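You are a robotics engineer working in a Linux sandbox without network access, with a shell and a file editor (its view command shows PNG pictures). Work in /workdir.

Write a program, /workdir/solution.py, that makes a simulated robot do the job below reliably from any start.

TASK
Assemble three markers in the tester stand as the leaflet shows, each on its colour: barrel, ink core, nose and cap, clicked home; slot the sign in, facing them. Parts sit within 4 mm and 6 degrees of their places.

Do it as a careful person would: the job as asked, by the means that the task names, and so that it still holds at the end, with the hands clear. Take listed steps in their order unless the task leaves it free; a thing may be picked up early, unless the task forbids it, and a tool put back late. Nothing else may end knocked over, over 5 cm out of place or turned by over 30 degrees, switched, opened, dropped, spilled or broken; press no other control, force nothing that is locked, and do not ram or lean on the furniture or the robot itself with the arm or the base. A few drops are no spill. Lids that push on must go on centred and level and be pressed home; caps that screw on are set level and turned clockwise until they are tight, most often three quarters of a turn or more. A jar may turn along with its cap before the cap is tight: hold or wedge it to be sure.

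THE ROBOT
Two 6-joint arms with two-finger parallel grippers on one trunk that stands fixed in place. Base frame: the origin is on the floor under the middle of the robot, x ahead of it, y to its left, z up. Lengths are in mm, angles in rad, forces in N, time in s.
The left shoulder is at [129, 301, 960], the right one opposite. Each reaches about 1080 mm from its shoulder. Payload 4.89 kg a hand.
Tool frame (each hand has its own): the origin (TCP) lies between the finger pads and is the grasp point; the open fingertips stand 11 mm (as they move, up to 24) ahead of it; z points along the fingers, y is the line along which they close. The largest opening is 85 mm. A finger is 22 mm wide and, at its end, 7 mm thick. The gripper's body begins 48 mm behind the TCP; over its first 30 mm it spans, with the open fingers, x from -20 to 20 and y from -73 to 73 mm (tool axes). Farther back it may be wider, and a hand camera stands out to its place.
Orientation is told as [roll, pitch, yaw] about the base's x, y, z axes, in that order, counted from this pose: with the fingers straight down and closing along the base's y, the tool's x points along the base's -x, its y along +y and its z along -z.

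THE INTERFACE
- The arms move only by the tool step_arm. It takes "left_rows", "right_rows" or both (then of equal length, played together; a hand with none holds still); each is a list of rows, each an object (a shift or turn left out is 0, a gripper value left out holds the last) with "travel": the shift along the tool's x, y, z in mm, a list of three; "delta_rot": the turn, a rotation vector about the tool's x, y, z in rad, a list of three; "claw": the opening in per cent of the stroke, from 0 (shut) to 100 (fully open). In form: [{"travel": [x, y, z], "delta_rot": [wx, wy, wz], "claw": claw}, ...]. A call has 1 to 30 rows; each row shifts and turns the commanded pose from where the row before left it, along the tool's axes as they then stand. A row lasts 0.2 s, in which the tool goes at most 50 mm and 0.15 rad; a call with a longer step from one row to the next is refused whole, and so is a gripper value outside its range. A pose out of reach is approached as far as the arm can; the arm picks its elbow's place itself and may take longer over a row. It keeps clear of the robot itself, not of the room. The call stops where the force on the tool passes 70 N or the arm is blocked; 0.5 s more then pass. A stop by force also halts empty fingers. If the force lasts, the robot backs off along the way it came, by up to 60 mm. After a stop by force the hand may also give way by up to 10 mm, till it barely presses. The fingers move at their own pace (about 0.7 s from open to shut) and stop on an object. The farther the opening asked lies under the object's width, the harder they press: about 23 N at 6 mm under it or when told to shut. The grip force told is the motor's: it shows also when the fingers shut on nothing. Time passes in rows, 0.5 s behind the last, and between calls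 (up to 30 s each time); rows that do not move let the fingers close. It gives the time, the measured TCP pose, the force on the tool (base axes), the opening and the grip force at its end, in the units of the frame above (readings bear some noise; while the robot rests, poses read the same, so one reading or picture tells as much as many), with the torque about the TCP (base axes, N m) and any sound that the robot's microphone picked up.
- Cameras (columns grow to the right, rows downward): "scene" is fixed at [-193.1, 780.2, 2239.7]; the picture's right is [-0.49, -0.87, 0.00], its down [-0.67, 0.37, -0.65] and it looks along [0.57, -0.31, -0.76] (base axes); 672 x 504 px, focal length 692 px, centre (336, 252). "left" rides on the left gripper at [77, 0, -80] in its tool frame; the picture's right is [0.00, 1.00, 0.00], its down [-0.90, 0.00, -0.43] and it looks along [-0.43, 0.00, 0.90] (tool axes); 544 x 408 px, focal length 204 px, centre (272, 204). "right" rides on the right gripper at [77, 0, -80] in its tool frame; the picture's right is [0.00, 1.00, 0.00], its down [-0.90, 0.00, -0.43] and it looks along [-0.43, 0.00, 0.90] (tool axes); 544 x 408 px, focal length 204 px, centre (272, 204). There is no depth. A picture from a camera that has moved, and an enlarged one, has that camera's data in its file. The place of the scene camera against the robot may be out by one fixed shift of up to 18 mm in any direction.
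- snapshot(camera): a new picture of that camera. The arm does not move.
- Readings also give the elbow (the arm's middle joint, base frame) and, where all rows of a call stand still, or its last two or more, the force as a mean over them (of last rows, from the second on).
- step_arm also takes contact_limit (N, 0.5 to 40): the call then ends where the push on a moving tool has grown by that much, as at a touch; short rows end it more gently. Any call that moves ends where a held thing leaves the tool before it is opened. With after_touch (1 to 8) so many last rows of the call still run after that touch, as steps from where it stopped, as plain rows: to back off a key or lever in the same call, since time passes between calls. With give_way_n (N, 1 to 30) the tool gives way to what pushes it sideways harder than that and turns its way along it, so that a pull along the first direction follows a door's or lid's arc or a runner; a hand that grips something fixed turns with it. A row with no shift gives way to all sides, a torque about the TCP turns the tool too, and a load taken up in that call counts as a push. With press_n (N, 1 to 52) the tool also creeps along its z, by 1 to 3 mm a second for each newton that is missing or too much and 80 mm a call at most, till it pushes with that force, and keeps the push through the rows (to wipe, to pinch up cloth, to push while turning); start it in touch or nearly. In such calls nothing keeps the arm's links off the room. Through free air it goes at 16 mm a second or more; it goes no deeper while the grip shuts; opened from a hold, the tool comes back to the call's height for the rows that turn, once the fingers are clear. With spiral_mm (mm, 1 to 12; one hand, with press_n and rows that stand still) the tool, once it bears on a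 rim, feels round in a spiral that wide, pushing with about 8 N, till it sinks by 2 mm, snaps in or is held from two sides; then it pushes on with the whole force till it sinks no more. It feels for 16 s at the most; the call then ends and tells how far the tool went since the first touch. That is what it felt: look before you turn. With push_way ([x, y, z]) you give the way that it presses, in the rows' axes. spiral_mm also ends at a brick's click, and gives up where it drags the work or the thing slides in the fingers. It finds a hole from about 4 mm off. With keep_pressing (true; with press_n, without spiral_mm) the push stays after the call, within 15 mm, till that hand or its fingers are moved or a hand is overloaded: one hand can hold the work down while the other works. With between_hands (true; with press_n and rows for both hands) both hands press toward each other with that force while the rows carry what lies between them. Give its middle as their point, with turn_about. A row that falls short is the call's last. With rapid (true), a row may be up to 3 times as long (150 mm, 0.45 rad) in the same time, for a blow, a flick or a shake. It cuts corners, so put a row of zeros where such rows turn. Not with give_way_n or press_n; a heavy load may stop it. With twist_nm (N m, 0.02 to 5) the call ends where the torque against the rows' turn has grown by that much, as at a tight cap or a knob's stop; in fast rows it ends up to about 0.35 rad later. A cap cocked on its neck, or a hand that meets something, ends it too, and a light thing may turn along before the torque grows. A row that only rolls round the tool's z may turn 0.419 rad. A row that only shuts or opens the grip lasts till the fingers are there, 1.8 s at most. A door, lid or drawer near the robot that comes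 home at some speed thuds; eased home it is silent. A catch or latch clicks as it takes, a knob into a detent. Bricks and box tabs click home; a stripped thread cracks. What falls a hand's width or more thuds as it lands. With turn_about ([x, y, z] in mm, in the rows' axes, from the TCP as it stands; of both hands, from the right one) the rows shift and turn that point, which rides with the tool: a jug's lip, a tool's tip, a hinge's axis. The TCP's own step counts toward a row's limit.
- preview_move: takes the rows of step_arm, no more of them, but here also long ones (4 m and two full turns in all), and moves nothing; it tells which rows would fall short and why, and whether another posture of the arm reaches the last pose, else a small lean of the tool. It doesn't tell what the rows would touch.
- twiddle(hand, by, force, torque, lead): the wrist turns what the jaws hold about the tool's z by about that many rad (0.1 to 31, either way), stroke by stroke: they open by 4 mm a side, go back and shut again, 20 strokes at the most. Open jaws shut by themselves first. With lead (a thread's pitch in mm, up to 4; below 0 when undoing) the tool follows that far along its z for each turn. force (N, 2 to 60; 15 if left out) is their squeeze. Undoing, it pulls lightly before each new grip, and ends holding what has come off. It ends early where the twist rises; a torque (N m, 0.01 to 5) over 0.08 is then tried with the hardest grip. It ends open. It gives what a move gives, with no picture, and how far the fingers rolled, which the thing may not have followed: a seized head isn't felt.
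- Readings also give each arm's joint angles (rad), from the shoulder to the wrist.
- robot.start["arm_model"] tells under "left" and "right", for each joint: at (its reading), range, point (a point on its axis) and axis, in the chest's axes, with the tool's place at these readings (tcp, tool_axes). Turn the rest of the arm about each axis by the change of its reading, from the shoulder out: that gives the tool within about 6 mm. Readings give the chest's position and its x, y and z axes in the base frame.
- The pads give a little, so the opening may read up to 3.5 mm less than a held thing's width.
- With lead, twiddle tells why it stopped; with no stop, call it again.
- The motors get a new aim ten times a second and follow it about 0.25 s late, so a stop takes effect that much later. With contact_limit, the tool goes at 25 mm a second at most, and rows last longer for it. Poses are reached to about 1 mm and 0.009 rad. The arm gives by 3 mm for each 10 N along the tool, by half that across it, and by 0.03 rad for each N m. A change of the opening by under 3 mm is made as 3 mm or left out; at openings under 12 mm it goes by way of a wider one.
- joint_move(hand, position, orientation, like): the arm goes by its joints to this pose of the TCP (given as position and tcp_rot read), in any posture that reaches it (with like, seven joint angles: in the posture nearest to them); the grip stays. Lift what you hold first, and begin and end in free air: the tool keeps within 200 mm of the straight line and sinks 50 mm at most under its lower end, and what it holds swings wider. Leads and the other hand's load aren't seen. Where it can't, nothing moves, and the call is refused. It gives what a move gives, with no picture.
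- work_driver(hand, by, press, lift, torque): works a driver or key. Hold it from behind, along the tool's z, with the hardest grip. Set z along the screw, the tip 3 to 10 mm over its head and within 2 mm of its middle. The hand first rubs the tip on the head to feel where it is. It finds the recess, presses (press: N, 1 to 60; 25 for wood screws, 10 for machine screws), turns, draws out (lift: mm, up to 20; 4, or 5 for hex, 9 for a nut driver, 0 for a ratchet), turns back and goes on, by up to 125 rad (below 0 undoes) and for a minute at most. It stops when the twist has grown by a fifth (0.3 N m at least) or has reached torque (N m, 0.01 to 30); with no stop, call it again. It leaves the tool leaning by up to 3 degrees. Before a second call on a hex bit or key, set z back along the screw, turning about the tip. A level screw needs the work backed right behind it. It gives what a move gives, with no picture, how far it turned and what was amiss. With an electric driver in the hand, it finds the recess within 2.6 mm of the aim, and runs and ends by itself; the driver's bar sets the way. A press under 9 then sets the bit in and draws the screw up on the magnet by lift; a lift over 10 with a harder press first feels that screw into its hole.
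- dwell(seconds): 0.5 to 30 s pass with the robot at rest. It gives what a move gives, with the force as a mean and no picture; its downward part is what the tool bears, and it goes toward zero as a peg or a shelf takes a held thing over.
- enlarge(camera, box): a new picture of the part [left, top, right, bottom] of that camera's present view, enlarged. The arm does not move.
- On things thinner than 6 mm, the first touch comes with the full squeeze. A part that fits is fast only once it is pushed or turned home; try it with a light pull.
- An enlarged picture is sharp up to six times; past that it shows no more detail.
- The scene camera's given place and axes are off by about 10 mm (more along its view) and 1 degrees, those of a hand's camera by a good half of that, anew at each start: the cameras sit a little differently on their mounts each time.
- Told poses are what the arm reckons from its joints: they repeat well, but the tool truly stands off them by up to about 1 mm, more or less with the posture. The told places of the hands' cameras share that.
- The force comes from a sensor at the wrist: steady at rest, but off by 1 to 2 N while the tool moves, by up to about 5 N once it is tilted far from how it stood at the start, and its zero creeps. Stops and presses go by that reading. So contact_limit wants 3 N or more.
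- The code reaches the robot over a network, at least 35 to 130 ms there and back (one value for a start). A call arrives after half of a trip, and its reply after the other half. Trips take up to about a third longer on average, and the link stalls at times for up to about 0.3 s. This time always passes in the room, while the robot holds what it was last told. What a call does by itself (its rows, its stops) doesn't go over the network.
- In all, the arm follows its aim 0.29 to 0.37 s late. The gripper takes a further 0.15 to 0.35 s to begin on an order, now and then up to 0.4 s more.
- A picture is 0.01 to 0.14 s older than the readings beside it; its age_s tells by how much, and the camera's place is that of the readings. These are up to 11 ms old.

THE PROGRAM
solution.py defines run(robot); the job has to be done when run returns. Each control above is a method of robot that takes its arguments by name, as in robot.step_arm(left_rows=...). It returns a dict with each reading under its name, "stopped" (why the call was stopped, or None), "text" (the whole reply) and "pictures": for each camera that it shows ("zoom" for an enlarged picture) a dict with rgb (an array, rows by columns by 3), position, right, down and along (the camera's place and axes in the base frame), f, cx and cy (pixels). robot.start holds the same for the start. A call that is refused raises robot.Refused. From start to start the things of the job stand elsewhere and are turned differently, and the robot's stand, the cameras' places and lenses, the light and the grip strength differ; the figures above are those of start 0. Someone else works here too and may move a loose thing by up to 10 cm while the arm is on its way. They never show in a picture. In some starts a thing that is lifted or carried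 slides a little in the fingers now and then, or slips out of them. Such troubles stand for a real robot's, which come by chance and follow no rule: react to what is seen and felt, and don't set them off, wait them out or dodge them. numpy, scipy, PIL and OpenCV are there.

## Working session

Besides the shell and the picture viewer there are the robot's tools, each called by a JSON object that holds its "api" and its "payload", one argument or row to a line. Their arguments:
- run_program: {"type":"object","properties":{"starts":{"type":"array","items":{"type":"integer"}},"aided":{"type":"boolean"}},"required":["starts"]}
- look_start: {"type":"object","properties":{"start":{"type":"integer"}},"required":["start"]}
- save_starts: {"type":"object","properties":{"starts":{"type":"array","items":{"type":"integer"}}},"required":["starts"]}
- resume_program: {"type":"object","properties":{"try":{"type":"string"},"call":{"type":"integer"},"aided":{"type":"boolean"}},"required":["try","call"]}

Start 0 reads:
time_s: 0.0
left_position: [431.8, 481.7, 1025.3]
left_tcp_rot: [0.0, 0.0, 0.002]
left_wrist_force: [0.0, 0.0, 0.0]
left_moment: [0.0, 0.0, 0.0]
left_grip_width: 85.0
left_grip_force: 0.1
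left_joint angles: [-0.527, -0.304, 0.0, 2.128, 1.824, 1.571, -0.527]
left_elbow: [-46.0, 349.9, 1366.0]
right_position: [559.5, -32.1, 1092.1]
right_tcp_rot: [0.001, 0.0, 0.0]
right_wrist_force: [0.0, 0.0, 0.0]
right_moment: [0.0, 0.0, 0.0]
right_grip_width: 85.0
right_grip_force: 0.1
right_joint angles: [0.447, 0.304, 0.0, 1.349, 1.653, 1.569, 0.447]
right_elbow: [172.1, -359.1, 1366.1]
chest position: [-0.1, 0.1, 960.1]
chest axes: [[1.0, 0.0004, 0.0], [-0.0004, 1.0, 0.0], [0.0, 0.0, 1.0]]
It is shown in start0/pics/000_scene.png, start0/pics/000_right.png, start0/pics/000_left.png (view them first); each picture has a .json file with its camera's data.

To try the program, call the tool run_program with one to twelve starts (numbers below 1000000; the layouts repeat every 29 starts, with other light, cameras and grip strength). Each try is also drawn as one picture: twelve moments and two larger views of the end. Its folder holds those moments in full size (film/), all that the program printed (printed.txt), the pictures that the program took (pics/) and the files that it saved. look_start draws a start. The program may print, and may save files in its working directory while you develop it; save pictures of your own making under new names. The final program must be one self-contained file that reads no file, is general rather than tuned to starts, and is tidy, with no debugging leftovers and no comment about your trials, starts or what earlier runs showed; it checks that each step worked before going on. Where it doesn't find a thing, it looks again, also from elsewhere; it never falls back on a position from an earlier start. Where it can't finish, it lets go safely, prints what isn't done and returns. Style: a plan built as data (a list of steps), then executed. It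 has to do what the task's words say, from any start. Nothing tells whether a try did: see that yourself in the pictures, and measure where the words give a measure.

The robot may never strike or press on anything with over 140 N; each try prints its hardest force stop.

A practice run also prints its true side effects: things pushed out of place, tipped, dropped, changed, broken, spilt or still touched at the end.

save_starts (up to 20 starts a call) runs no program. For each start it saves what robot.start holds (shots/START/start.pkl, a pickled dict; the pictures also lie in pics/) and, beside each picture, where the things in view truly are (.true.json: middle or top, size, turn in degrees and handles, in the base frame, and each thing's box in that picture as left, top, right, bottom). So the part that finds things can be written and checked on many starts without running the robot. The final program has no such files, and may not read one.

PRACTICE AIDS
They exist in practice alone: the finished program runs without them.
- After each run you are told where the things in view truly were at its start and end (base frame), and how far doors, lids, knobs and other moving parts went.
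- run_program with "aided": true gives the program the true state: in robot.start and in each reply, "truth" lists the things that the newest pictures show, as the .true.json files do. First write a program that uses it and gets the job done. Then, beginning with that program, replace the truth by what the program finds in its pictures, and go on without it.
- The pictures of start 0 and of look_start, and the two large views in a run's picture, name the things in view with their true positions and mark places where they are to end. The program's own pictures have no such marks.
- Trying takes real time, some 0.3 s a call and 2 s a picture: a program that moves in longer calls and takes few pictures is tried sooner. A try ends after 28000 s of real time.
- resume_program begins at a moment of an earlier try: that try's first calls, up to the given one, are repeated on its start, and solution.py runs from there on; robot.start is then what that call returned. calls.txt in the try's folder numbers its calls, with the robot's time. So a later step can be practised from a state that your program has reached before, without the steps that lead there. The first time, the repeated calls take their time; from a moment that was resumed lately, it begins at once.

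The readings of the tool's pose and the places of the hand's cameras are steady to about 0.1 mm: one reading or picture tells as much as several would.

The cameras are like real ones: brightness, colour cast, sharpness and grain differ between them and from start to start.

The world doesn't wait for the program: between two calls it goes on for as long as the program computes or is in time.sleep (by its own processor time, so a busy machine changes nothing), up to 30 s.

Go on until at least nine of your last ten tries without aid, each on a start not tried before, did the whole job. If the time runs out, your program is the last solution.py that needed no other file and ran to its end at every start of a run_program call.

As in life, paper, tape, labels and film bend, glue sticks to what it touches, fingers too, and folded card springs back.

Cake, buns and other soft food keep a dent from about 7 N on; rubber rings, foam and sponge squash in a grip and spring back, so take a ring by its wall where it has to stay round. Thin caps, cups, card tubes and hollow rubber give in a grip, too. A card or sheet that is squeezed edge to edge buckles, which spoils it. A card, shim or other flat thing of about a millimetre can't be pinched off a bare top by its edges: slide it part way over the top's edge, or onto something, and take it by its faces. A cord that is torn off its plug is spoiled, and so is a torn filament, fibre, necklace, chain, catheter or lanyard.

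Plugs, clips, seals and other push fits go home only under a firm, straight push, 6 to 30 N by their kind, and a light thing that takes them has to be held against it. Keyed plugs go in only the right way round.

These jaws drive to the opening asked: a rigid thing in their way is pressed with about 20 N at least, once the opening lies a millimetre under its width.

```bash
cd /workdir; ls -laR . | head -50; cat start0/pics/*.json; nproc; free -g; python3 -V; python3 -c "import cv2, scipy, numpy; print(cv2.__version__, scipy.__version__, numpy.__version__)"
```

```text
.:
total 16
drwxr-xr-x  4 agent agent 4096 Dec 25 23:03 .
drwxr-xr-x 22 root  root  4096 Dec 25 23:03 ..
drwxr-xr-x  2 agent agent 4096 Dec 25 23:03 pics
drwxr-xr-x  3 agent agent 4096 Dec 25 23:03 start0

./pics:
total 8
drwxr-xr-x 2 agent agent 4096 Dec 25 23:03 .
drwxr-xr-x 4 agent agent 4096 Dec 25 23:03 ..

./start0:
total 12
drwxr-xr-x 3 agent agent 4096 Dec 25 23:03 .
drwxr-xr-x 4 agent agent 4096 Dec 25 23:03 ..
drwxr-xr-x 2 agent agent 4096 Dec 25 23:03 pics

./start0/pics:
total 1184
drwxr-xr-x 2 agent agent   4096 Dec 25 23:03 .
drwxr-xr-x 3 agent agent   4096 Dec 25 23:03 ..
-rw-r--r-- 1 agent agent    195 Jan  1  1970 000_left.json
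-rw-r--r-- 1 agent agent 346304 Jan  1  1970 000_left.png
-rw-r--r-- 1 agent agent    193 Jan  1  1970 000_right.json
-rw-r--r-- 1 agent agent 311288 Jan  1  1970 000_right.png
-rw-r--r-- 1 agent agent    197 Jan  1  1970 000_scene.json
-rw-r--r-- 1 agent agent 529117 Jan  1  1970 000_scene.png
{"position": [355.6, 481.4, 1104.0], "right": [-0.0009, 1.0, -0.0009], "down": [0.9023, 0.0012, 0.4311], "along": [0.4311, -0.0004, -0.9023], "f": 204.3, "cx": 272.0, "cy": 204.0, "age_s": 0.028}{"position": [482.3, -32.1, 1172.0], "right": [0.0002, 1.0, 0.0005], "down": [0.9021, -0.0004, 0.4315], "along": [0.4315, 0.0003, -0.9021], "f": 204.3, "cx": 272.0, "cy": 204.0, "age_s": 0.038}{"position": [-193.1, 780.2, 2239.7], "right": [-0.4867, -0.8735, 0.0], "down": [-0.6661, 0.3711, -0.647], "along": [0.5652, -0.3149, -0.7625], "f": 692.4, "cx": 336.0, "cy": 252.0, "age_s": 0.085}2
               total        used        free      shared  buff/cache   available
Mem:               3           0           3           0           0           3
Swap:              0           0           0
Python 3.13.15
4.12.0 1.16.1 2.3.5
```

View /workdir/start0/pics/000_scene.png

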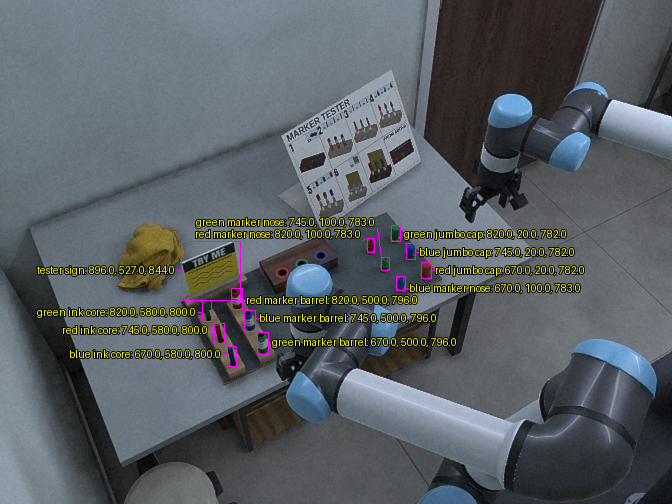

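View /workdir/start0/pics/000_right.png

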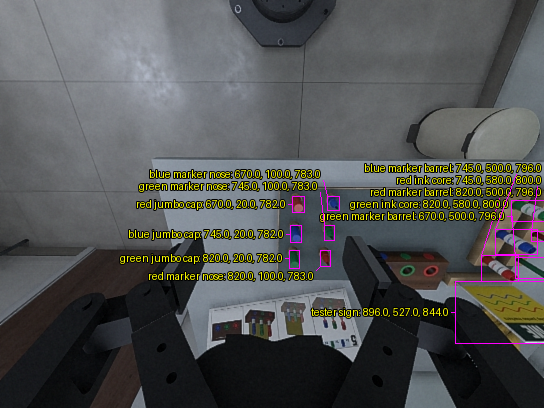

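View /workdir/start0/pics/000_left.png

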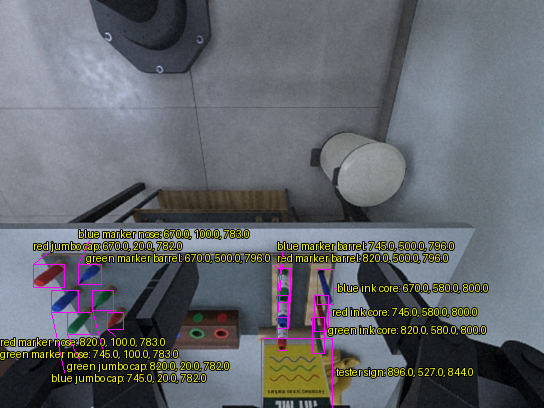

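{"api": "save_starts", "payload": {
  "starts": [0,1,2,3,4,5,6,7,8,9,10,11,12,13,14]
}}

```text
shots/0: start.pkl, pics/000_scene.true.json, pics/000_right.true.json, pics/000_left.true.json
shots/1: start.pkl, pics/000_scene.true.json, pics/000_right.true.json, pics/000_left.true.json
shots/2: start.pkl, pics/000_scene.true.json, pics/000_right.true.json, pics/000_left.true.json
shots/3: start.pkl, pics/000_scene.true.json, pics/000_right.true.json, pics/000_left.true.json
shots/4: start.pkl, pics/000_scene.true.json, pics/000_right.true.json, pics/000_left.true.json
shots/5: start.pkl, pics/000_scene.true.json, pics/000_right.true.json, pics/000_left.true.json
shots/6: start.pkl, pics/000_scene.true.json, pics/000_right.true.json, pics/000_left.true.json
shots/7: start.pkl, pics/000_scene.true.json, pics/000_right.true.json, pics/000_left.true.json
shots/8: start.pkl, pics/000_scene.true.json, pics/000_right.true.json, pics/000_left.true.json
shots/9: start.pkl, pics/000_scene.true.json, pics/000_right.true.json, pics/000_left.true.json
shots/10: start.pkl, pics/000_scene.true.json, pics/000_right.true.json, pics/000_left.true.json
shots/11: start.pkl, pics/000_scene.true.json, pics/000_right.true.json, pics/000_left.true.json
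shots/12: start.pkl, pics/000_scene.true.json, pics/000_right.true.json, pics/000_left.true.json
shots/13: start.pkl, pics/000_scene.true.json, pics/000_right.true.json, pics/000_left.true.json
shots/14: start.pkl, pics/000_scene.true.json, pics/000_right.true.json, pics/000_left.true.json
```

{"api": "save_starts", "payload": {
  "starts": [15,16,17,18,19,20,21,22,23,24,25,26,27,28]
}}

```text
shots/15: start.pkl, pics/000_scene.true.json, pics/000_right.true.json, pics/000_left.true.json
shots/16: start.pkl, pics/000_scene.true.json, pics/000_right.true.json, pics/000_left.true.json
shots/17: start.pkl, pics/000_scene.true.json, pics/000_right.true.json, pics/000_left.true.json
shots/18: start.pkl, pics/000_scene.true.json, pics/000_right.true.json, pics/000_left.true.json
shots/19: start.pkl, pics/000_scene.true.json, pics/000_right.true.json, pics/000_left.true.json
shots/20: start.pkl, pics/000_scene.true.json, pics/000_right.true.json, pics/000_left.true.json
shots/21: start.pkl, pics/000_scene.true.json, pics/000_right.true.json, pics/000_left.true.json
shots/22: start.pkl, pics/000_scene.true.json, pics/000_right.true.json, pics/000_left.true.json
shots/23: start.pkl, pics/000_scene.true.json, pics/000_right.true.json, pics/000_left.true.json
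shots/24: start.pkl, pics/000_scene.true.json, pics/000_right.true.json, pics/000_left.true.json
shots/25: start.pkl, pics/000_scene.true.json, pics/000_right.true.json, pics/000_left.true.json
shots/26: start.pkl, pics/000_scene.true.json, pics/000_right.true.json, pics/000_left.true.json
shots/27: start.pkl, pics/000_scene.true.json, pics/000_right.true.json, pics/000_left.true.json
shots/28: start.pkl, pics/000_scene.true.json, pics/000_right.true.json, pics/000_left.true.json
```

```bash
cd /workdir; ls -R shots/0; cat shots/0/pics/000_scene.true.json; echo; python3 -c "
import pickle
d=pickle.load(open('shots/0/start.pkl','rb'))
for k,v in d.items():
    if k=='pictures':
        for c,p in v.items(): print(c,{a:(b.shape if a=='rgb' else b) for a,b in p.items()})
    else: print(k,repr(v))
"
```

```text
shots/0:
pics
start.pkl

shots/0/pics:
000_left.json
000_left.png
000_left.true.json
000_right.json
000_right.png
000_right.true.json
000_scene.json
000_scene.png
000_scene.true.json
{"time_s": 0.0, "things": [{"name": "red marker barrel", "centre": [820.0, 500.0, 796.0], "size": [21.0, 21.0, 86.0], "yaw": -90.0, "tilt": 0, "foot_top_z": [753.0, 839.0], "box": [231, 288, 242, 309]}, {"name": "red ink core", "centre": [745.0, 580.0, 800.0], "size": [12.0, 12.0, 94.0], "yaw": -90.0, "tilt": 0, "foot_top_z": [753.0, 847.0], "box": [214, 323, 224, 343]}, {"name": "green marker barrel", "centre": [670.0, 500.0, 796.0], "size": [21.0, 21.0, 86.0], "yaw": -90.0, "tilt": 0, "foot_top_z": [753.0, 839.0], "box": [257, 332, 268, 354]}, {"name": "green ink core", "centre": [820.0, 580.0, 800.0], "size": [12.0, 12.0, 94.0], "yaw": -90.0, "tilt": 0, "foot_top_z": [753.0, 847.0], "box": [202, 300, 211, 321]}, {"name": "blue marker barrel", "centre": [745.0, 500.0, 796.0], "size":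 [21.0, 21.0, 86.0], "yaw": -90.0, "tilt": 0, "foot_top_z": [753.0, 839.0], "box": [244, 310, 255, 331]}, {"name": "blue ink core", "centre": [670.0, 580.0, 800.0], "size": [12.0, 12.0, 94.0], "yaw": -90.0, "tilt": 0, "foot_top_z": [753.0, 847.0], "box": [227, 346, 236, 366]}, {"name": "tester sign", "centre": [896.0, 527.0, 844.0], "size": [140.0, 3.0, 182.0], "yaw": -90.0, "tilt": 4, "foot_top_z": [753.0, 935.0], "box": [181, 241, 240, 300]}, {"name": "red marker nose", "centre": [820.0, 100.0, 783.0], "size": [21.0, 21.0, 44.0], "yaw": -90.0, "tilt": 0, "foot_top_z": [761.0, 805.0], "box": [367, 238, 374, 252]}, {"name": "red jumbo cap", "centre": [670.0, 20.0, 782.0], "size": [22.0, 22.0, 42.0], "yaw": -90.0, "tilt": 0, "foot_top_z": [761.0, 803.0], "box": [421, 262, 431, 278]}, {"name": "green marker nose", "centre": [745.0, 100.0, 783.0], "size": [21.0, 21.0, 44.0], "yaw": -90.0, "tilt": 0, "foot_top_z": [761.0, 805.0], "box": [381, 257, 389, 270]}, {"name": "green jumbo cap", "centre": [820.0, 20.0, 782.0], "size": [22.0, 22.0, 42.0], "yaw": -90.0, "tilt": 0, "foot_top_z": [761.0, 803.0], "box": [391, 225, 400, 241]}, {"name": "blue marker nose", "centre": [670.0, 100.0, 783.0], "size": [21.0, 21.0, 44.0], "yaw": -90.0, "tilt": 0, "foot_top_z": [761.0, 805.0], "box": [396, 276, 405, 290]}, {"name": "blue jumbo cap", "centre": [745.0, 20.0, 782.0], "size": [22.0, 22.0, 42.0], "yaw": -90.0, "tilt": 0, "foot_top_z": [761.0, 803.0], "box": [406, 243, 415, 259]}]}
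stopped None
text 'time_s: 0.0\nleft_position: [431.8, 481.7, 1025.3]\nleft_tcp_rot: [0.0, 0.0, 0.002]\nleft_wrist_force: [0.0, 0.0, 0.0]\nleft_moment: [0.0, 0.0, 0.0]\nleft_grip_width: 85.0\nleft_grip_force: 0.1\nleft_joint angles: [-0.527, -0.304, 0.0, 2.128, 1.824, 1.571, -0.527]\nleft_elbow: [-46.0, 349.9, 1366.0]\nright_position: [559.5, -32.1, 1092.1]\nright_tcp_rot: [0.001, 0.0, 0.0]\nright_wrist_force: [0.0, 0.0, 0.0]\nright_moment: [0.0, 0.0, 0.0]\nright_grip_width: 85.0\nright_grip_force: 0.1\nright_joint angles: [0.447, 0.304, 0.0, 1.349, 1.653, 1.569, 0.447]\nright_elbow: [172.1, -359.1, 1366.1]\nchest position: [-0.1, 0.1, 960.1]\nchest axes: [[1.0, 0.0004, 0.0], [-0.0004, 1.0, 0.0], [0.0, 0.0, 1.0]]'
time_s 0.0
left_position [431.8, 481.7, 1025.3]
left_tcp_rot [0.0, 0.0, 0.002]
left_wrist_force [0.0, 0.0, 0.0]
left_moment [0.0, 0.0, 0.0]
left_grip_width 85.0
left_grip_force 0.1
left_joint angles [-0.527, -0.304, 0.0, 2.128, 1.824, 1.571, -0.527]
left_elbow [-46.0, 349.9, 1366.0]
right_position [559.5, -32.1, 1092.1]
right_tcp_rot [0.001, 0.0, 0.0]
right_wrist_force [0.0, 0.0, 0.0]
right_moment [0.0, 0.0, 0.0]
right_grip_width 85.0
right_grip_force 0.1
right_joint angles [0.447, 0.304, 0.0, 1.349, 1.653, 1.569, 0.447]
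right_elbow [172.1, -359.1, 1366.1]
chest position [-0.1, 0.1, 960.1]
chest axes [[1.0, 0.0004, 0.0], [-0.0004, 1.0, 0.0], [0.0, 0.0, 1.0]]
scene {'position': array([-193.1,  780.2, 2239.7]), 'right': array([-0.4867, -0.8735,  0.    ]), 'down': array([-0.6661,  0.3711, -0.647 ]), 'along': array([ 0.5652, -0.3149, -0.7625]), 'f': 692.4, 'cx': 336.0, 'cy': 252.0, 'age_s': 0.085, 'rgb': (504, 672, 3)}
right {'position': array([ 482.3,  -32.1, 1172. ]), 'right': array([2.e-04, 1.e+00, 5.e-04]), 'down': array([ 9.021e-01, -4.000e-04,  4.315e-01]), 'along': array([ 4.315e-01,  3.000e-04, -9.021e-01]), 'f': 204.3, 'cx': 272.0, 'cy': 204.0, 'age_s': 0.038, 'rgb': (408, 544, 3)}
left {'position': array([ 355.6,  481.4, 1104. ]), 'right': array([-9.e-04,  1.e+00, -9.e-04]), 'down': array([0.9023, 0.0012, 0.4311]), 'along': array([ 4.311e-01, -4.000e-04, -9.023e-01]), 'f': 204.3, 'cx': 272.0, 'cy': 204.0, 'age_s': 0.028, 'rgb': (408, 544, 3)}
arm_model {'left': {'at': [-0.52726, -0.30386, 0.0, 2.12756, 1.82352, 1.5708, -0.52639], 'range': [[-2.96706, 2.96706], [-1.65806, 1.95477], [0.0, 0.0], [0.03491, 2.86234], [-1.15192, 4.76475], [-2.96706, 2.96706], [-3.05433, 3.05433]], 'point': [[60.0, 420.0, 0.0], [129.4, 300.7, 0.0], [129.4, 300.7, 0.0], [-46.3, 350.0, 405.5], [281.7, 540.9, 307.4], [345.5, 431.2, 307.4], [432.0, 481.5, 207.4]], 'axis': [[0.0, 0.0, -1.0], [-0.5031, 0.8642, 0.0], [0.0, 0.0, 0.0], [-0.5031, 0.8642, 0.0], [0.5031, -0.8642, 0.0], [0.8642, 0.5031, -0.0002], [0.0002, 0.0001, 1.0]], 'slides': [False, False, False, False, False, False, False], 'tcp': [431.9, 481.5, 65.4], 'tool_axes': [[-1.0, -0.0008, 0.0002], [-0.0008, 1.0, -0.0001], [-0.0002, -0.0001, -1.0]]}, 'right': {'at': [0.44611, 0.30334, 0.0, 1.34827, 1.65213, 1.56957, 0.44646], 'range': [[-2.96706, 2.96706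], [-1.65806, 1.95477], [0.0, 0.0], [0.03491, 2.86234], [-1.15192, 4.76475], [-2.96706, 2.96706], [-3.05433, 3.05433]], 'point': [[60.0, -420.0, 0.0], [0.5, -295.5, 0.0], [0.5, -295.5, 0.0], [171.5, -358.9, 405.6], [524.0, -190.3, 373.9], [469.2, -75.8, 373.9], [559.4, -32.5, 274.0]], 'axis': [[0.0, 0.0, 1.0], [-0.4315, 0.9021, 0.0], [0.0, 0.0, 0.0], [-0.4315, 0.9021, 0.0], [0.4315, -0.9021, 0.0], [-0.9021, -0.4315, -0.0005], [0.0, 0.0013, -1.0]], 'slides': [False, False, False, False, False, False, False], 'tcp': [559.4, -32.3, 132.0], 'tool_axes': [[-1.0, 0.0003, 0.0], [0.0003, 1.0, 0.0013], [0.0, 0.0013, -1.0]]}}
```

```bash
cd /workdir; python3 -c "
import json,pickle
for s in range(29):
    t={}
    for c in ['scene','left','right']:
        for th in json.load(open(f'shots/{s}/pics/000_{c}.true.json'))['things']: t[th['name']]=th
    d=pickle.load(open(f'shots/{s}/start.pkl','rb'))
    print(s, len(t), 'L',d['left_position'],d['left_tcp_rot'],'R',d['right_position'],d['right_tcp_rot'], d['pictures']['scene']['position'], d['pictures']['left']['f'],d['pictures']['right']['f'])
    for n in sorted(t,key=lambda n:(n.split()[-1],n)): print('    ',n,t[n]['centre'],t[n]['size'],t[n]['yaw'],t[n]['tilt'],t[n]['foot_top_z']) if (s<6 or 'red' in n or 'sign' in n) else 0
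"
```

```text
0 13 L [431.8, 481.7, 1025.3] [0.0, 0.0, 0.002] R [559.5, -32.1, 1092.1] [0.001, 0.0, 0.0] [-193.1  780.2 2239.7] 204.3 204.3
     blue marker barrel [745.0, 500.0, 796.0] [21.0, 21.0, 86.0] -90.0 0 [753.0, 839.0]
     green marker barrel [670.0, 500.0, 796.0] [21.0, 21.0, 86.0] -90.0 0 [753.0, 839.0]
     red marker barrel [820.0, 500.0, 796.0] [21.0, 21.0, 86.0] -90.0 0 [753.0, 839.0]
     blue jumbo cap [745.0, 20.0, 782.0] [22.0, 22.0, 42.0] -90.0 0 [761.0, 803.0]
     green jumbo cap [820.0, 20.0, 782.0] [22.0, 22.0, 42.0] -90.0 0 [761.0, 803.0]
     red jumbo cap [670.0, 20.0, 782.0] [22.0, 22.0, 42.0] -90.0 0 [761.0, 803.0]
     blue ink core [670.0, 580.0, 800.0] [12.0, 12.0, 94.0] -90.0 0 [753.0, 847.0]
     green ink core [820.0, 580.0, 800.0] [12.0, 12.0, 94.0] -90.0 0 [753.0, 847.0]
     red ink core [745.0, 580.0, 800.0] [12.0, 12.0, 94.0] -90.0 0 [753.0, 847.0]
     blue marker nose [670.0, 100.0, 783.0] [21.0, 21.0, 44.0] -90.0 0 [761.0, 805.0]
     green marker nose [745.0, 100.0, 783.0] [21.0, 21.0, 44.0] -90.0 0 [761.0, 805.0]
     red marker nose [820.0, 100.0, 783.0] [21.0, 21.0, 44.0] -90.0 0 [761.0, 805.0]
     tester sign [896.0, 527.0, 844.0] [140.0, 3.0, 182.0] -90.0 4 [753.0, 935.0]
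1 13 L [376.6, 459.1, 1013.4] [-0.002, -0.003, 0.001] R [559.1, 45.5, 1075.0] [0.0, 0.002, 0.0] [ 472.9  439.  1812.4] 204.3 204.3
     blue marker barrel [745.0, 550.0, 796.0] [21.0, 21.0, 86.0] -90.0 0 [753.0, 839.0]
     green marker barrel [670.0, 550.0, 796.0] [21.0, 21.0, 86.0] -90.0 0 [753.0, 839.0]
     red marker barrel [820.0, 550.0, 796.0] [21.0, 21.0, 86.0] -90.0 0 [753.0, 839.0]
     blue jumbo cap [745.0, 70.0, 782.0] [22.0, 22.0, 42.0] -90.0 0 [761.0, 803.0]
     green jumbo cap [820.0, 70.0, 782.0] [22.0, 22.0, 42.0] -90.0 0 [761.0, 803.0]
     red jumbo cap [670.0, 70.0, 782.0] [22.0, 22.0, 42.0] -90.0 0 [761.0, 803.0]
     blue ink core [670.0, 630.0, 800.0] [12.0, 12.0, 94.0] -90.0 0 [753.0, 847.0]
     green ink core [820.0, 630.0, 800.0] [12.0, 12.0, 94.0] -90.0 0 [753.0, 847.0]
     red ink core [745.0, 630.0, 800.0] [12.0, 12.0, 94.0] -90.0 0 [753.0, 847.0]
     blue marker nose [670.0, 150.0, 783.0] [21.0, 21.0, 44.0] -90.0 0 [761.0, 805.0]
     green marker nose [745.0, 150.0, 783.0] [21.0, 21.0, 44.0] -90.0 0 [761.0, 805.0]
     red marker nose [820.0, 150.0, 783.0] [21.0, 21.0, 44.0] -90.0 0 [761.0, 805.0]
     tester sign [896.0, 577.0, 844.0] [140.0, 3.0, 182.0] -90.0 4 [753.0, 935.0]
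2 13 L [479.4, 524.4, 1029.6] [-0.002, 0.0, 0.0] R [471.6, -52.3, 1107.2] [0.0, 0.0, 0.0] [ 508.8  256.1 1808.5] 204.3 204.3
     blue marker barrel [795.0, 500.0, 796.0] [21.0, 21.0, 86.0] -90.0 0 [753.0, 839.0]
     green marker barrel [720.0, 500.0, 796.0] [21.0, 21.0, 86.0] -90.0 0 [753.0, 839.0]
     red marker barrel [870.0, 500.0, 796.0] [21.0, 21.0, 86.0] -90.0 0 [753.0, 839.0]
     blue jumbo cap [795.0, 20.0, 782.0] [22.0, 22.0, 42.0] -90.0 0 [761.0, 803.0]
     green jumbo cap [870.0, 20.0, 782.0] [22.0, 22.0, 42.0] -90.0 0 [761.0, 803.0]
     red jumbo cap [720.0, 20.0, 782.0] [22.0, 22.0, 42.0] -90.0 0 [761.0, 803.0]
     blue ink core [720.0, 580.0, 800.0] [12.0, 12.0, 94.0] -90.0 0 [753.0, 847.0]
     green ink core [870.0, 580.0, 800.0] [12.0, 12.0, 94.0] -90.0 0 [753.0, 847.0]
     red ink core [795.0, 580.0, 800.0] [12.0, 12.0, 94.0] -90.0 0 [753.0, 847.0]
     blue marker nose [720.0, 100.0, 783.0] [21.0, 21.0, 44.0] -90.0 0 [761.0, 805.0]
     green marker nose [795.0, 100.0, 783.0] [21.0, 21.0, 44.0] -90.0 0 [761.0, 805.0]
     red marker nose [870.0, 100.0, 783.0] [21.0, 21.0, 44.0] -90.0 0 [761.0, 805.0]
     tester sign [946.0, 527.0, 844.0] [140.0, 3.0, 182.0] -90.0 4 [753.0, 935.0]
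3 13 L [471.1, 486.2, 1053.7] [0.0, 0.0, 0.0] R [560.1, -26.2, 1032.3] [0.0, -0.001, 0.0] [ 448.9   13.9 1779.4] 204.3 204.3
     blue marker barrel [745.0, 500.0, 796.0] [21.0, 21.0, 86.0] -90.0 0 [753.0, 839.0]
     green marker barrel [670.0, 500.0, 796.0] [21.0, 21.0, 86.0] -90.0 0 [753.0, 839.0]
     red marker barrel [820.0, 500.0, 796.0] [21.0, 21.0, 86.0] -90.0 0 [753.0, 839.0]
     blue jumbo cap [745.0, 20.0, 782.0] [22.0, 22.0, 42.0] -90.0 0 [761.0, 803.0]
     green jumbo cap [820.0, 20.0, 782.0] [22.0, 22.0, 42.0] -90.0 0 [761.0, 803.0]
     red jumbo cap [670.0, 20.0, 782.0] [22.0, 22.0, 42.0] -90.0 0 [761.0, 803.0]
     blue ink core [670.0, 580.0, 800.0] [12.0, 12.0, 94.0] -90.0 0 [753.0, 847.0]
     green ink core [820.0, 580.0, 800.0] [12.0, 12.0, 94.0] -90.0 0 [753.0, 847.0]
     red ink core [745.0, 580.0, 800.0] [12.0, 12.0, 94.0] -90.0 0 [753.0, 847.0]
     blue marker nose [670.0, 100.0, 783.0] [21.0, 21.0, 44.0] -90.0 0 [761.0, 805.0]
     green marker nose [745.0, 100.0, 783.0] [21.0, 21.0, 44.0] -90.0 0 [761.0, 805.0]
     red marker nose [820.0, 100.0, 783.0] [21.0, 21.0, 44.0] -90.0 0 [761.0, 805.0]
     tester sign [896.0, 527.0, 844.0] [140.0, 3.0, 182.0] -90.0 4 [753.0, 935.0]
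4 13 L [461.3, 496.1, 1038.6] [0.0, 0.002, 0.002] R [557.7, -57.6, 1017.4] [0.0, 0.0, 0.0] [ 500.3  363.4 1794.1] 204.3 204.3
     blue marker barrel [745.0, 450.0, 796.0] [21.0, 21.0, 86.0] -90.0 0 [753.0, 839.0]
     green marker barrel [670.0, 450.0, 796.0] [21.0, 21.0, 86.0] -90.0 0 [753.0, 839.0]
     red marker barrel [820.0, 450.0, 796.0] [21.0, 21.0, 86.0] -90.0 0 [753.0, 839.0]
     blue jumbo cap [745.0, -30.0, 782.0] [22.0, 22.0, 42.0] -90.0 0 [761.0, 803.0]
     green jumbo cap [820.0, -30.0, 782.0] [22.0, 22.0, 42.0] -90.0 0 [761.0, 803.0]
     red jumbo cap [670.0, -30.0, 782.0] [22.0, 22.0, 42.0] -90.0 0 [761.0, 803.0]
     blue ink core [670.0, 530.0, 800.0] [12.0, 12.0, 94.0] -90.0 0 [753.0, 847.0]
     green ink core [820.0, 530.0, 800.0] [12.0, 12.0, 94.0] -90.0 0 [753.0, 847.0]
     red ink core [745.0, 530.0, 800.0] [12.0, 12.0, 94.0] -90.0 0 [753.0, 847.0]
     blue marker nose [670.0, 50.0, 783.0] [21.0, 21.0, 44.0] -90.0 0 [761.0, 805.0]
     green marker nose [745.0, 50.0, 783.0] [21.0, 21.0, 44.0] -90.0 0 [761.0, 805.0]
     red marker nose [820.0, 50.0, 783.0] [21.0, 21.0, 44.0] -90.0 0 [761.0, 805.0]
     tester sign [896.0, 477.0, 844.0] [140.0, 3.0, 182.0] -90.0 4 [753.0, 935.0]
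5 14 L [599.1, 502.9, 1010.7] [0.0, -0.002, 0.002] R [560.2, -22.6, 1080.1] [0.0, -0.002, 0.0] [ 690.7  517.2 1762.9] 204.3 204.3
     blue marker barrel [795.0, 450.0, 796.0] [21.0, 21.0, 86.0] -90.0 0 [753.0, 839.0]
     green marker barrel [720.0, 450.0, 796.0] [21.0, 21.0, 86.0] -90.0 0 [753.0, 839.0]
     red marker barrel [870.0, 450.0, 796.0] [21.0, 21.0, 86.0] -90.0 0 [753.0, 839.0]
     marker kit board [835.0, 250.0, 757.0] [640.0, 280.0, 35.0] -90.0 0 [740.0, 775.0]
     blue jumbo cap [795.0, -30.0, 782.0] [22.0, 22.0, 42.0] -90.0 0 [761.0, 803.0]
     green jumbo cap [870.0, -30.0, 782.0] [22.0, 22.0, 42.0] -90.0 0 [761.0, 803.0]
     red jumbo cap [720.0, -30.0, 782.0] [22.0, 22.0, 42.0] -90.0 0 [761.0, 803.0]
     blue ink core [720.0, 530.0, 800.0] [12.0, 12.0, 94.0] -90.0 0 [753.0, 847.0]
     green ink core [870.0, 530.0, 800.0] [12.0, 12.0, 94.0] -90.0 0 [753.0, 847.0]
     red ink core [795.0, 530.0, 800.0] [12.0, 12.0, 94.0] -90.0 0 [753.0, 847.0]
     blue marker nose [720.0, 50.0, 783.0] [21.0, 21.0, 44.0] -90.0 0 [761.0, 805.0]
     green marker nose [795.0, 50.0, 783.0] [21.0, 21.0, 44.0] -90.0 0 [761.0, 805.0]
     red marker nose [870.0, 50.0, 783.0] [21.0, 21.0, 44.0] -90.0 0 [761.0, 805.0]
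     tester sign [946.0, 477.0, 844.0] [140.0, 3.0, 182.0] -90.0 4 [753.0, 935.0]
6 13 L [421.1, 513.5, 1064.2] [0.0, 0.0, 0.0] R [560.8, -11.5, 1065.1] [0.0, -0.002, 0.001] [ 403.5  116.8 2169.2] 204.3 204.3
     red marker barrel [820.0, 550.0, 796.0] [21.0, 21.0, 86.0] -90.0 0 [753.0, 839.0]
     red jumbo cap [670.0, 70.0, 782.0] [22.0, 22.0, 42.0] -90.0 0 [761.0, 803.0]
     red ink core [745.0, 630.0, 800.0] [12.0, 12.0, 94.0] -90.0 0 [753.0, 847.0]
     red marker nose [820.0, 150.0, 783.0] [21.0, 21.0, 44.0] -90.0 0 [761.0, 805.0]
     tester sign [896.0, 577.0, 844.0] [140.0, 3.0, 182.0] -90.0 4 [753.0, 935.0]
7 13 L [435.8, 428.8, 1041.5] [0.0, 0.004, 0.002] R [551.7, -98.4, 1040.0] [0.0, 0.0, 0.0] [ 443.1 -629.8 1900.9] 204.3 204.3
     red marker barrel [870.0, 450.0, 796.0] [21.0, 21.0, 86.0] -90.0 0 [753.0, 839.0]
     red jumbo cap [720.0, -30.0, 782.0] [22.0, 22.0, 42.0] -90.0 0 [761.0, 803.0]
     red ink core [795.0, 530.0, 800.0] [12.0, 12.0, 94.0] -90.0 0 [753.0, 847.0]
     red marker nose [870.0, 50.0, 783.0] [21.0, 21.0, 44.0] -90.0 0 [761.0, 805.0]
     tester sign [946.0, 477.0, 844.0] [140.0, 3.0, 182.0] -90.0 4 [753.0, 935.0]
8 13 L [414.9, 427.9, 1101.2] [0.0, 0.0, 0.002] R [566.3, -525.4, 1008.1] [0.0, -0.002, 0.0] [ 363.9    3.5 2255.8] 204.3 204.3
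     red marker barrel [820.0, 500.0, 796.0] [21.0, 21.0, 86.0] -90.0 0 [753.0, 839.0]
     red jumbo cap [670.0, 20.0, 782.0] [22.0, 22.0, 42.0] -90.0 0 [761.0, 803.0]
     red ink core [745.0, 580.0, 800.0] [12.0, 12.0, 94.0] -90.0 0 [753.0, 847.0]
     red marker nose [820.0, 100.0, 783.0] [21.0, 21.0, 44.0] -90.0 0 [761.0, 805.0]
     tester sign [896.0, 527.0, 844.0] [140.0, 3.0, 182.0] -90.0 4 [753.0, 935.0]
9 13 L [554.9, 568.9, 1072.6] [0.0, 0.0, 0.0] R [557.5, -57.0, 1062.6] [0.002, 0.0, 0.0] [ 580.8  539.9 1755.6] 204.3 204.3
     red marker barrel [820.0, 500.0, 796.0] [21.0, 21.0, 86.0] -90.0 0 [753.0, 839.0]
     red jumbo cap [670.0, 20.0, 782.0] [22.0, 22.0, 42.0] -90.0 0 [761.0, 803.0]
     red ink core [745.0, 580.0, 800.0] [12.0, 12.0, 94.0] -90.0 0 [753.0, 847.0]
     red marker nose [820.0, 100.0, 783.0] [21.0, 21.0, 44.0] -90.0 0 [761.0, 805.0]
     tester sign [896.0, 527.0, 844.0] [140.0, 3.0, 182.0] -90.0 4 [753.0, 935.0]
10 13 L [525.3, 539.4, 1048.7] [0.0, 0.0, 0.002] R [556.9, -61.4, 1096.3] [0.002, -0.002, 0.0] [ 587.2  -14.4 1801.6] 204.3 204.3
     red marker barrel [820.0, 450.0, 796.0] [21.0, 21.0, 86.0] -90.0 0 [753.0, 839.0]
     red jumbo cap [670.0, -30.0, 782.0] [22.0, 22.0, 42.0] -90.0 0 [761.0, 803.0]
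     red ink core [745.0, 530.0, 800.0] [12.0, 12.0, 94.0] -90.0 0 [753.0, 847.0]
     red marker nose [820.0, 50.0, 783.0] [21.0, 21.0, 44.0] -90.0 0 [761.0, 805.0]
     tester sign [896.0, 477.0, 844.0] [140.0, 3.0, 182.0] -90.0 4 [753.0, 935.0]
11 13 L [382.1, 521.6, 1076.0] [0.0, 0.0, 0.0] R [474.3, -0.6, 1105.9] [0.0, -0.001, -0.002] [ 419.4  303.9 1820.8] 204.3 204.3
     red marker barrel [820.0, 550.0, 796.0] [21.0, 21.0, 86.0] -90.0 0 [753.0, 839.0]
     red jumbo cap [670.0, 70.0, 782.0] [22.0, 22.0, 42.0] -90.0 0 [761.0, 803.0]
     red ink core [745.0, 630.0, 800.0] [12.0, 12.0, 94.0] -90.0 0 [753.0, 847.0]
     red marker nose [820.0, 150.0, 783.0] [21.0, 21.0, 44.0] -90.0 0 [761.0, 805.0]
     tester sign [896.0, 577.0, 844.0] [140.0, 3.0, 182.0] -90.0 4 [753.0, 935.0]
12 14 L [502.8, 506.4, 1008.5] [0.0, 0.0, 0.0] R [560.5, -12.6, 1042.9] [0.0, 0.0, 0.0] [ 606.7  523.8 1757.3] 204.3 204.3
     red marker barrel [820.0, 450.0, 796.0] [21.0, 21.0, 86.0] -90.0 0 [753.0, 839.0]
     red jumbo cap [670.0, -30.0, 782.0] [22.0, 22.0, 42.0] -90.0 0 [761.0, 803.0]
     red ink core [745.0, 530.0, 800.0] [12.0, 12.0, 94.0] -90.0 0 [753.0, 847.0]
     red marker nose [820.0, 50.0, 783.0] [21.0, 21.0, 44.0] -90.0 0 [761.0, 805.0]
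     tester sign [896.0, 477.0, 844.0] [140.0, 3.0, 182.0] -90.0 4 [753.0, 935.0]
13 14 L [465.3, 441.3, 1023.5] [0.0, 0.0, 0.0] R [559.7, -36.1, 1069.7] [0.002, 0.0, 0.0] [ 575.8   54.2 1773.7] 204.3 204.3
     red marker barrel [820.0, 500.0, 796.0] [21.0, 21.0, 86.0] -90.0 0 [753.0, 839.0]
     red jumbo cap [670.0, 20.0, 782.0] [22.0, 22.0, 42.0] -90.0 0 [761.0, 803.0]
     red ink core [745.0, 580.0, 800.0] [12.0, 12.0, 94.0] -90.0 0 [753.0, 847.0]
     red marker nose [820.0, 100.0, 783.0] [21.0, 21.0, 44.0] -90.0 0 [761.0, 805.0]
     tester sign [896.0, 527.0, 844.0] [140.0, 3.0, 182.0] -90.0 4 [753.0, 935.0]
14 13 L [541.1, 549.3, 1107.2] [0.0, 0.002, 0.0] R [560.5, -13.2, 1042.6] [0.0, 0.0, 0.0] [ 545.2 -299.3 1665.8] 204.3 204.3
     red marker barrel [820.0, 500.0, 796.0] [21.0, 21.0, 86.0] -90.0 0 [753.0, 839.0]
     red jumbo cap [670.0, 20.0, 782.0] [22.0, 22.0, 42.0] -90.0 0 [761.0, 803.0]
     red ink core [745.0, 580.0, 800.0] [12.0, 12.0, 94.0] -90.0 0 [753.0, 847.0]
     red marker nose [820.0, 100.0, 783.0] [21.0, 21.0, 44.0] -90.0 0 [761.0, 805.0]
     tester sign [896.0, 527.0, 844.0] [140.0, 3.0, 182.0] -90.0 4 [753.0, 935.0]
15 14 L [504.1, 547.1, 1005.2] [0.0, 0.0, 0.0] R [558.8, -52.0, 1007.8] [0.002, -0.002, 0.0] [ 604.1  873.5 1547.4] 204.3 204.3
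     red marker barrel [820.0, 500.0, 796.0] [21.0, 21.0, 86.0] -90.0 0 [753.0, 839.0]
     red jumbo cap [670.0, 20.0, 782.0] [22.0, 22.0, 42.0] -90.0 0 [761.0, 803.0]
     red ink core [745.0, 580.0, 800.0] [12.0, 12.0, 94.0] -90.0 0 [753.0, 847.0]
     red marker nose [820.0, 100.0, 783.0] [21.0, 21.0, 44.0] -90.0 0 [761.0, 805.0]
     tester sign [896.0, 527.0, 844.0] [140.0, 3.0, 182.0] -90.0 4 [753.0, 935.0]
16 13 L [461.0, 422.6, 1089.1] [0.0, 0.0, 0.0] R [474.4, 9.1, 1100.9] [0.0, 0.0, 0.0] [ 519.5   36.5 1809.4] 204.3 204.3
     red marker barrel [820.0, 500.0, 796.0] [21.0, 21.0, 86.0] -90.0 0 [753.0, 839.0]
     red jumbo cap [670.0, 20.0, 782.0] [22.0, 22.0, 42.0] -90.0 0 [761.0, 803.0]
     red ink core [745.0, 580.0, 800.0] [12.0, 12.0, 94.0] -90.0 0 [753.0, 847.0]
     red marker nose [820.0, 100.0, 783.0] [21.0, 21.0, 44.0] -90.0 0 [761.0, 805.0]
     tester sign [896.0, 527.0, 844.0] [140.0, 3.0, 182.0] -90.0 4 [753.0, 935.0]
17 13 L [440.9, 433.6, 1079.2] [0.002, -0.002, -0.001] R [559.1, 31.4, 1086.1] [-0.002, 0.0, 0.0] [ 590.8  442.9 1797.8] 204.3 204.3
     red marker barrel [820.0, 500.0, 796.0] [21.0, 21.0, 86.0] -90.0 0 [753.0, 839.0]
     red jumbo cap [670.0, 20.0, 782.0] [22.0, 22.0, 42.0] -90.0 0 [761.0, 803.0]
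     red ink core [745.0, 580.0, 800.0] [12.0, 12.0, 94.0] -90.0 0 [753.0, 847.0]
     red marker nose [820.0, 100.0, 783.0] [21.0, 21.0, 44.0] -90.0 0 [761.0, 805.0]
     tester sign [896.0, 527.0, 844.0] [140.0, 3.0, 182.0] -90.0 4 [753.0, 935.0]
18 14 L [560.0, 531.9, 1050.8] [-0.001, 0.002, 0.0] R [560.0, 23.0, 1018.8] [0.0, -0.002, 0.0] [ 575.4  -16.9 1755.9] 204.3 204.3
     red marker barrel [820.0, 500.0, 796.0] [21.0, 21.0, 86.0] -90.0 0 [753.0, 839.0]
     red jumbo cap [670.0, 20.0, 782.0] [22.0, 22.0, 42.0] -90.0 0 [761.0, 803.0]
     red ink core [745.0, 580.0, 800.0] [12.0, 12.0, 94.0] -90.0 0 [753.0, 847.0]
     red marker nose [820.0, 100.0, 783.0] [21.0, 21.0, 44.0] -90.0 0 [761.0, 805.0]
     tester sign [896.0, 527.0, 844.0] [140.0, 3.0, 182.0] -90.0 4 [753.0, 935.0]
19 13 L [509.3, 541.1, 1056.4] [0.0, 0.0, 0.0] R [555.5, -69.7, 1008.4] [-0.003, -0.002, -0.003] [ 608.6   22.2 1822.5] 204.3 204.3
     red marker barrel [870.0, 450.0, 796.0] [21.0, 21.0, 86.0] -90.0 0 [753.0, 839.0]
     red jumbo cap [720.0, -30.0, 782.0] [22.0, 22.0, 42.0] -90.0 0 [761.0, 803.0]
     red ink core [795.0, 530.0, 800.0] [12.0, 12.0, 94.0] -90.0 0 [753.0, 847.0]
     red marker nose [870.0, 50.0, 783.0] [21.0, 21.0, 44.0] -90.0 0 [761.0, 805.0]
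     tester sign [946.0, 477.0, 844.0] [140.0, 3.0, 182.0] -90.0 4 [753.0, 935.0]
20 14 L [471.0, 395.4, 1066.9] [0.0, 0.0, 0.0] R [560.4, 14.9, 1006.9] [0.0, -0.002, 0.0] [ 553.2  543.5 2122.9] 204.3 204.3
     red marker barrel [820.0, 500.0, 796.0] [21.0, 21.0, 86.0] -90.0 0 [753.0, 839.0]
     red jumbo cap [670.0, 20.0, 782.0] [22.0, 22.0, 42.0] -90.0 0 [761.0, 803.0]
     red ink core [745.0, 580.0, 800.0] [12.0, 12.0, 94.0] -90.0 0 [753.0, 847.0]
     red marker nose [820.0, 100.0, 783.0] [21.0, 21.0, 44.0] -90.0 0 [761.0, 805.0]
     tester sign [896.0, 527.0, 844.0] [140.0, 3.0, 182.0] -90.0 4 [753.0, 935.0]
21 13 L [489.7, 390.5, 1105.1] [0.0, 0.0, 0.0] R [556.9, -56.8, 1095.5] [0.002, 0.0, 0.002] [ 566.4  221.8 1821.1] 204.3 204.3
     red marker barrel [870.0, 450.0, 796.0] [21.0, 21.0, 86.0] -90.0 0 [753.0, 839.0]
     red jumbo cap [720.0, -30.0, 782.0] [22.0, 22.0, 42.0] -90.0 0 [761.0, 803.0]
     red ink core [795.0, 530.0, 800.0] [12.0, 12.0, 94.0] -90.0 0 [753.0, 847.0]
     red marker nose [870.0, 50.0, 783.0] [21.0, 21.0, 44.0] -90.0 0 [761.0, 805.0]
     tester sign [946.0, 477.0, 844.0] [140.0, 3.0, 182.0] -90.0 4 [753.0, 935.0]
22 15 L [534.2, 482.1, 1013.0] [0.0, 0.0, 0.0] R [561.2, 3.7, 1058.4] [0.0, 0.0, -0.002] [ 513.9  330.1 1808.6] 204.3 204.3
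     red marker barrel [820.0, 500.0, 796.0] [21.0, 21.0, 86.0] -90.0 0 [753.0, 839.0]
     red jumbo cap [670.0, 20.0, 782.0] [22.0, 22.0, 42.0] -90.0 0 [761.0, 803.0]
     red ink core [745.0, 580.0, 800.0] [12.0, 12.0, 94.0] -90.0 0 [753.0, 847.0]
     red marker nose [820.0, 100.0, 783.0] [21.0, 21.0, 44.0] -90.0 0 [761.0, 805.0]
     tester sign [896.0, 527.0, 844.0] [140.0, 3.0, 182.0] -90.0 4 [753.0, 935.0]
23 14 L [508.6, 418.8, 1032.6] [0.0, 0.0, 0.0] R [474.3, -17.0, 1108.8] [0.0, -0.002, -0.001] [ 577.3  -70.5 1781.2] 204.3 204.3
     red marker barrel [870.0, 500.0, 796.0] [21.0, 21.0, 86.0] -90.0 0 [753.0, 839.0]
     red jumbo cap [720.0, 20.0, 782.0] [22.0, 22.0, 42.0] -90.0 0 [761.0, 803.0]
     red ink core [795.0, 580.0, 800.0] [12.0, 12.0, 94.0] -90.0 0 [753.0, 847.0]
     red marker nose [870.0, 100.0, 783.0] [21.0, 21.0, 44.0] -90.0 0 [761.0, 805.0]
     tester sign [946.0, 527.0, 844.0] [140.0, 3.0, 182.0] -90.0 4 [753.0, 935.0]
24 14 L [530.3, 559.4, 1018.2] [0.0, 0.0, 0.0] R [560.2, -27.5, 1010.1] [0.0, 0.0, 0.0] [ 423.6  361.6 1746.7] 204.3 204.3
     red marker barrel [820.0, 500.0, 796.0] [21.0, 21.0, 86.0] -90.0 0 [753.0, 839.0]
     red jumbo cap [670.0, 20.0, 782.0] [22.0, 22.0, 42.0] -90.0 0 [761.0, 803.0]
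     red ink core [745.0, 580.0, 800.0] [12.0, 12.0, 94.0] -90.0 0 [753.0, 847.0]
     red marker nose [820.0, 100.0, 783.0] [21.0, 21.0, 44.0] -90.0 0 [761.0, 805.0]
     tester sign [896.0, 527.0, 844.0] [140.0, 3.0, 182.0] -90.0 4 [753.0, 935.0]
25 13 L [399.2, 531.1, 1091.2] [0.0, 0.0, 0.0] R [559.9, 27.3, 1045.6] [0.0, -0.002, 0.0] [ 606.2   11.5 1833.7] 204.3 204.3
     red marker barrel [820.0, 550.0, 796.0] [21.0, 21.0, 86.0] -90.0 0 [753.0, 839.0]
     red jumbo cap [670.0, 70.0, 782.0] [22.0, 22.0, 42.0] -90.0 0 [761.0, 803.0]
     red ink core [745.0, 630.0, 800.0] [12.0, 12.0, 94.0] -90.0 0 [753.0, 847.0]
     red marker nose [820.0, 150.0, 783.0] [21.0, 21.0, 44.0] -90.0 0 [761.0, 805.0]
     tester sign [896.0, 577.0, 844.0] [140.0, 3.0, 182.0] -90.0 4 [753.0, 935.0]
26 14 L [520.1, 523.3, 1009.4] [0.0, -0.002, 0.0] R [558.3, -47.0, 1033.0] [0.0, 0.0, 0.0] [ 555.4 -407.1 1566.5] 204.3 204.3
     red marker barrel [820.0, 450.0, 796.0] [21.0, 21.0, 86.0] -90.0 0 [753.0, 839.0]
     red jumbo cap [670.0, -30.0, 782.0] [22.0, 22.0, 42.0] -90.0 0 [761.0, 803.0]
     red ink core [745.0, 530.0, 800.0] [12.0, 12.0, 94.0] -90.0 0 [753.0, 847.0]
     red marker nose [820.0, 50.0, 783.0] [21.0, 21.0, 44.0] -90.0 0 [761.0, 805.0]
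     tester sign [896.0, 477.0, 844.0] [140.0, 3.0, 182.0] -90.0 4 [753.0, 935.0]
27 14 L [522.0, 548.8, 1064.4] [0.0, 0.0, 0.0] R [560.5, -20.4, 1079.2] [0.0, -0.002, 0.0] [ 417.7  728.4 1639.3] 204.3 204.3
     red marker barrel [820.0, 550.0, 796.0] [21.0, 21.0, 86.0] -90.0 0 [753.0, 839.0]
     red jumbo cap [670.0, 70.0, 782.0] [22.0, 22.0, 42.0] -90.0 0 [761.0, 803.0]
     red ink core [745.0, 630.0, 800.0] [12.0, 12.0, 94.0] -90.0 0 [753.0, 847.0]
     red marker nose [820.0, 150.0, 783.0] [21.0, 21.0, 44.0] -90.0 0 [761.0, 805.0]
     tester sign [896.0, 577.0, 844.0] [140.0, 3.0, 182.0] -90.0 4 [753.0, 935.0]
28 13 L [466.3, 415.2, 1080.1] [0.0, 0.0, 0.0] R [559.7, 24.6, 1012.8] [-0.002, 0.002, -0.002] [ 415.8  208.4 1783.9] 204.3 204.3
     red marker barrel [870.0, 500.0, 796.0] [21.0, 21.0, 86.0] -90.0 0 [753.0, 839.0]
     red jumbo cap [720.0, 20.0, 782.0] [22.0, 22.0, 42.0] -90.0 0 [761.0, 803.0]
     red ink core [795.0, 580.0, 800.0] [12.0, 12.0, 94.0] -90.0 0 [753.0, 847.0]
     red marker nose [870.0, 100.0, 783.0] [21.0, 21.0, 44.0] -90.0 0 [761.0, 805.0]
     tester sign [946.0, 527.0, 844.0] [140.0, 3.0, 182.0] -90.0 4 [753.0, 935.0]
```

```bash
cd /workdir; mkdir -p v; python3 -c "
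from PIL import Image
for k in range(5):
    im=Image.new('RGB',(672*3,504*2))
    for i in range(6):
        s=k*6+i
        if s<29: im.paste(Image.open(f'shots/{s}/pics/000_scene.png'),(672*(i%3),504*(i//3)))
    im.save(f'v/sc{k}.png')
"
```

```text
(no output)
```

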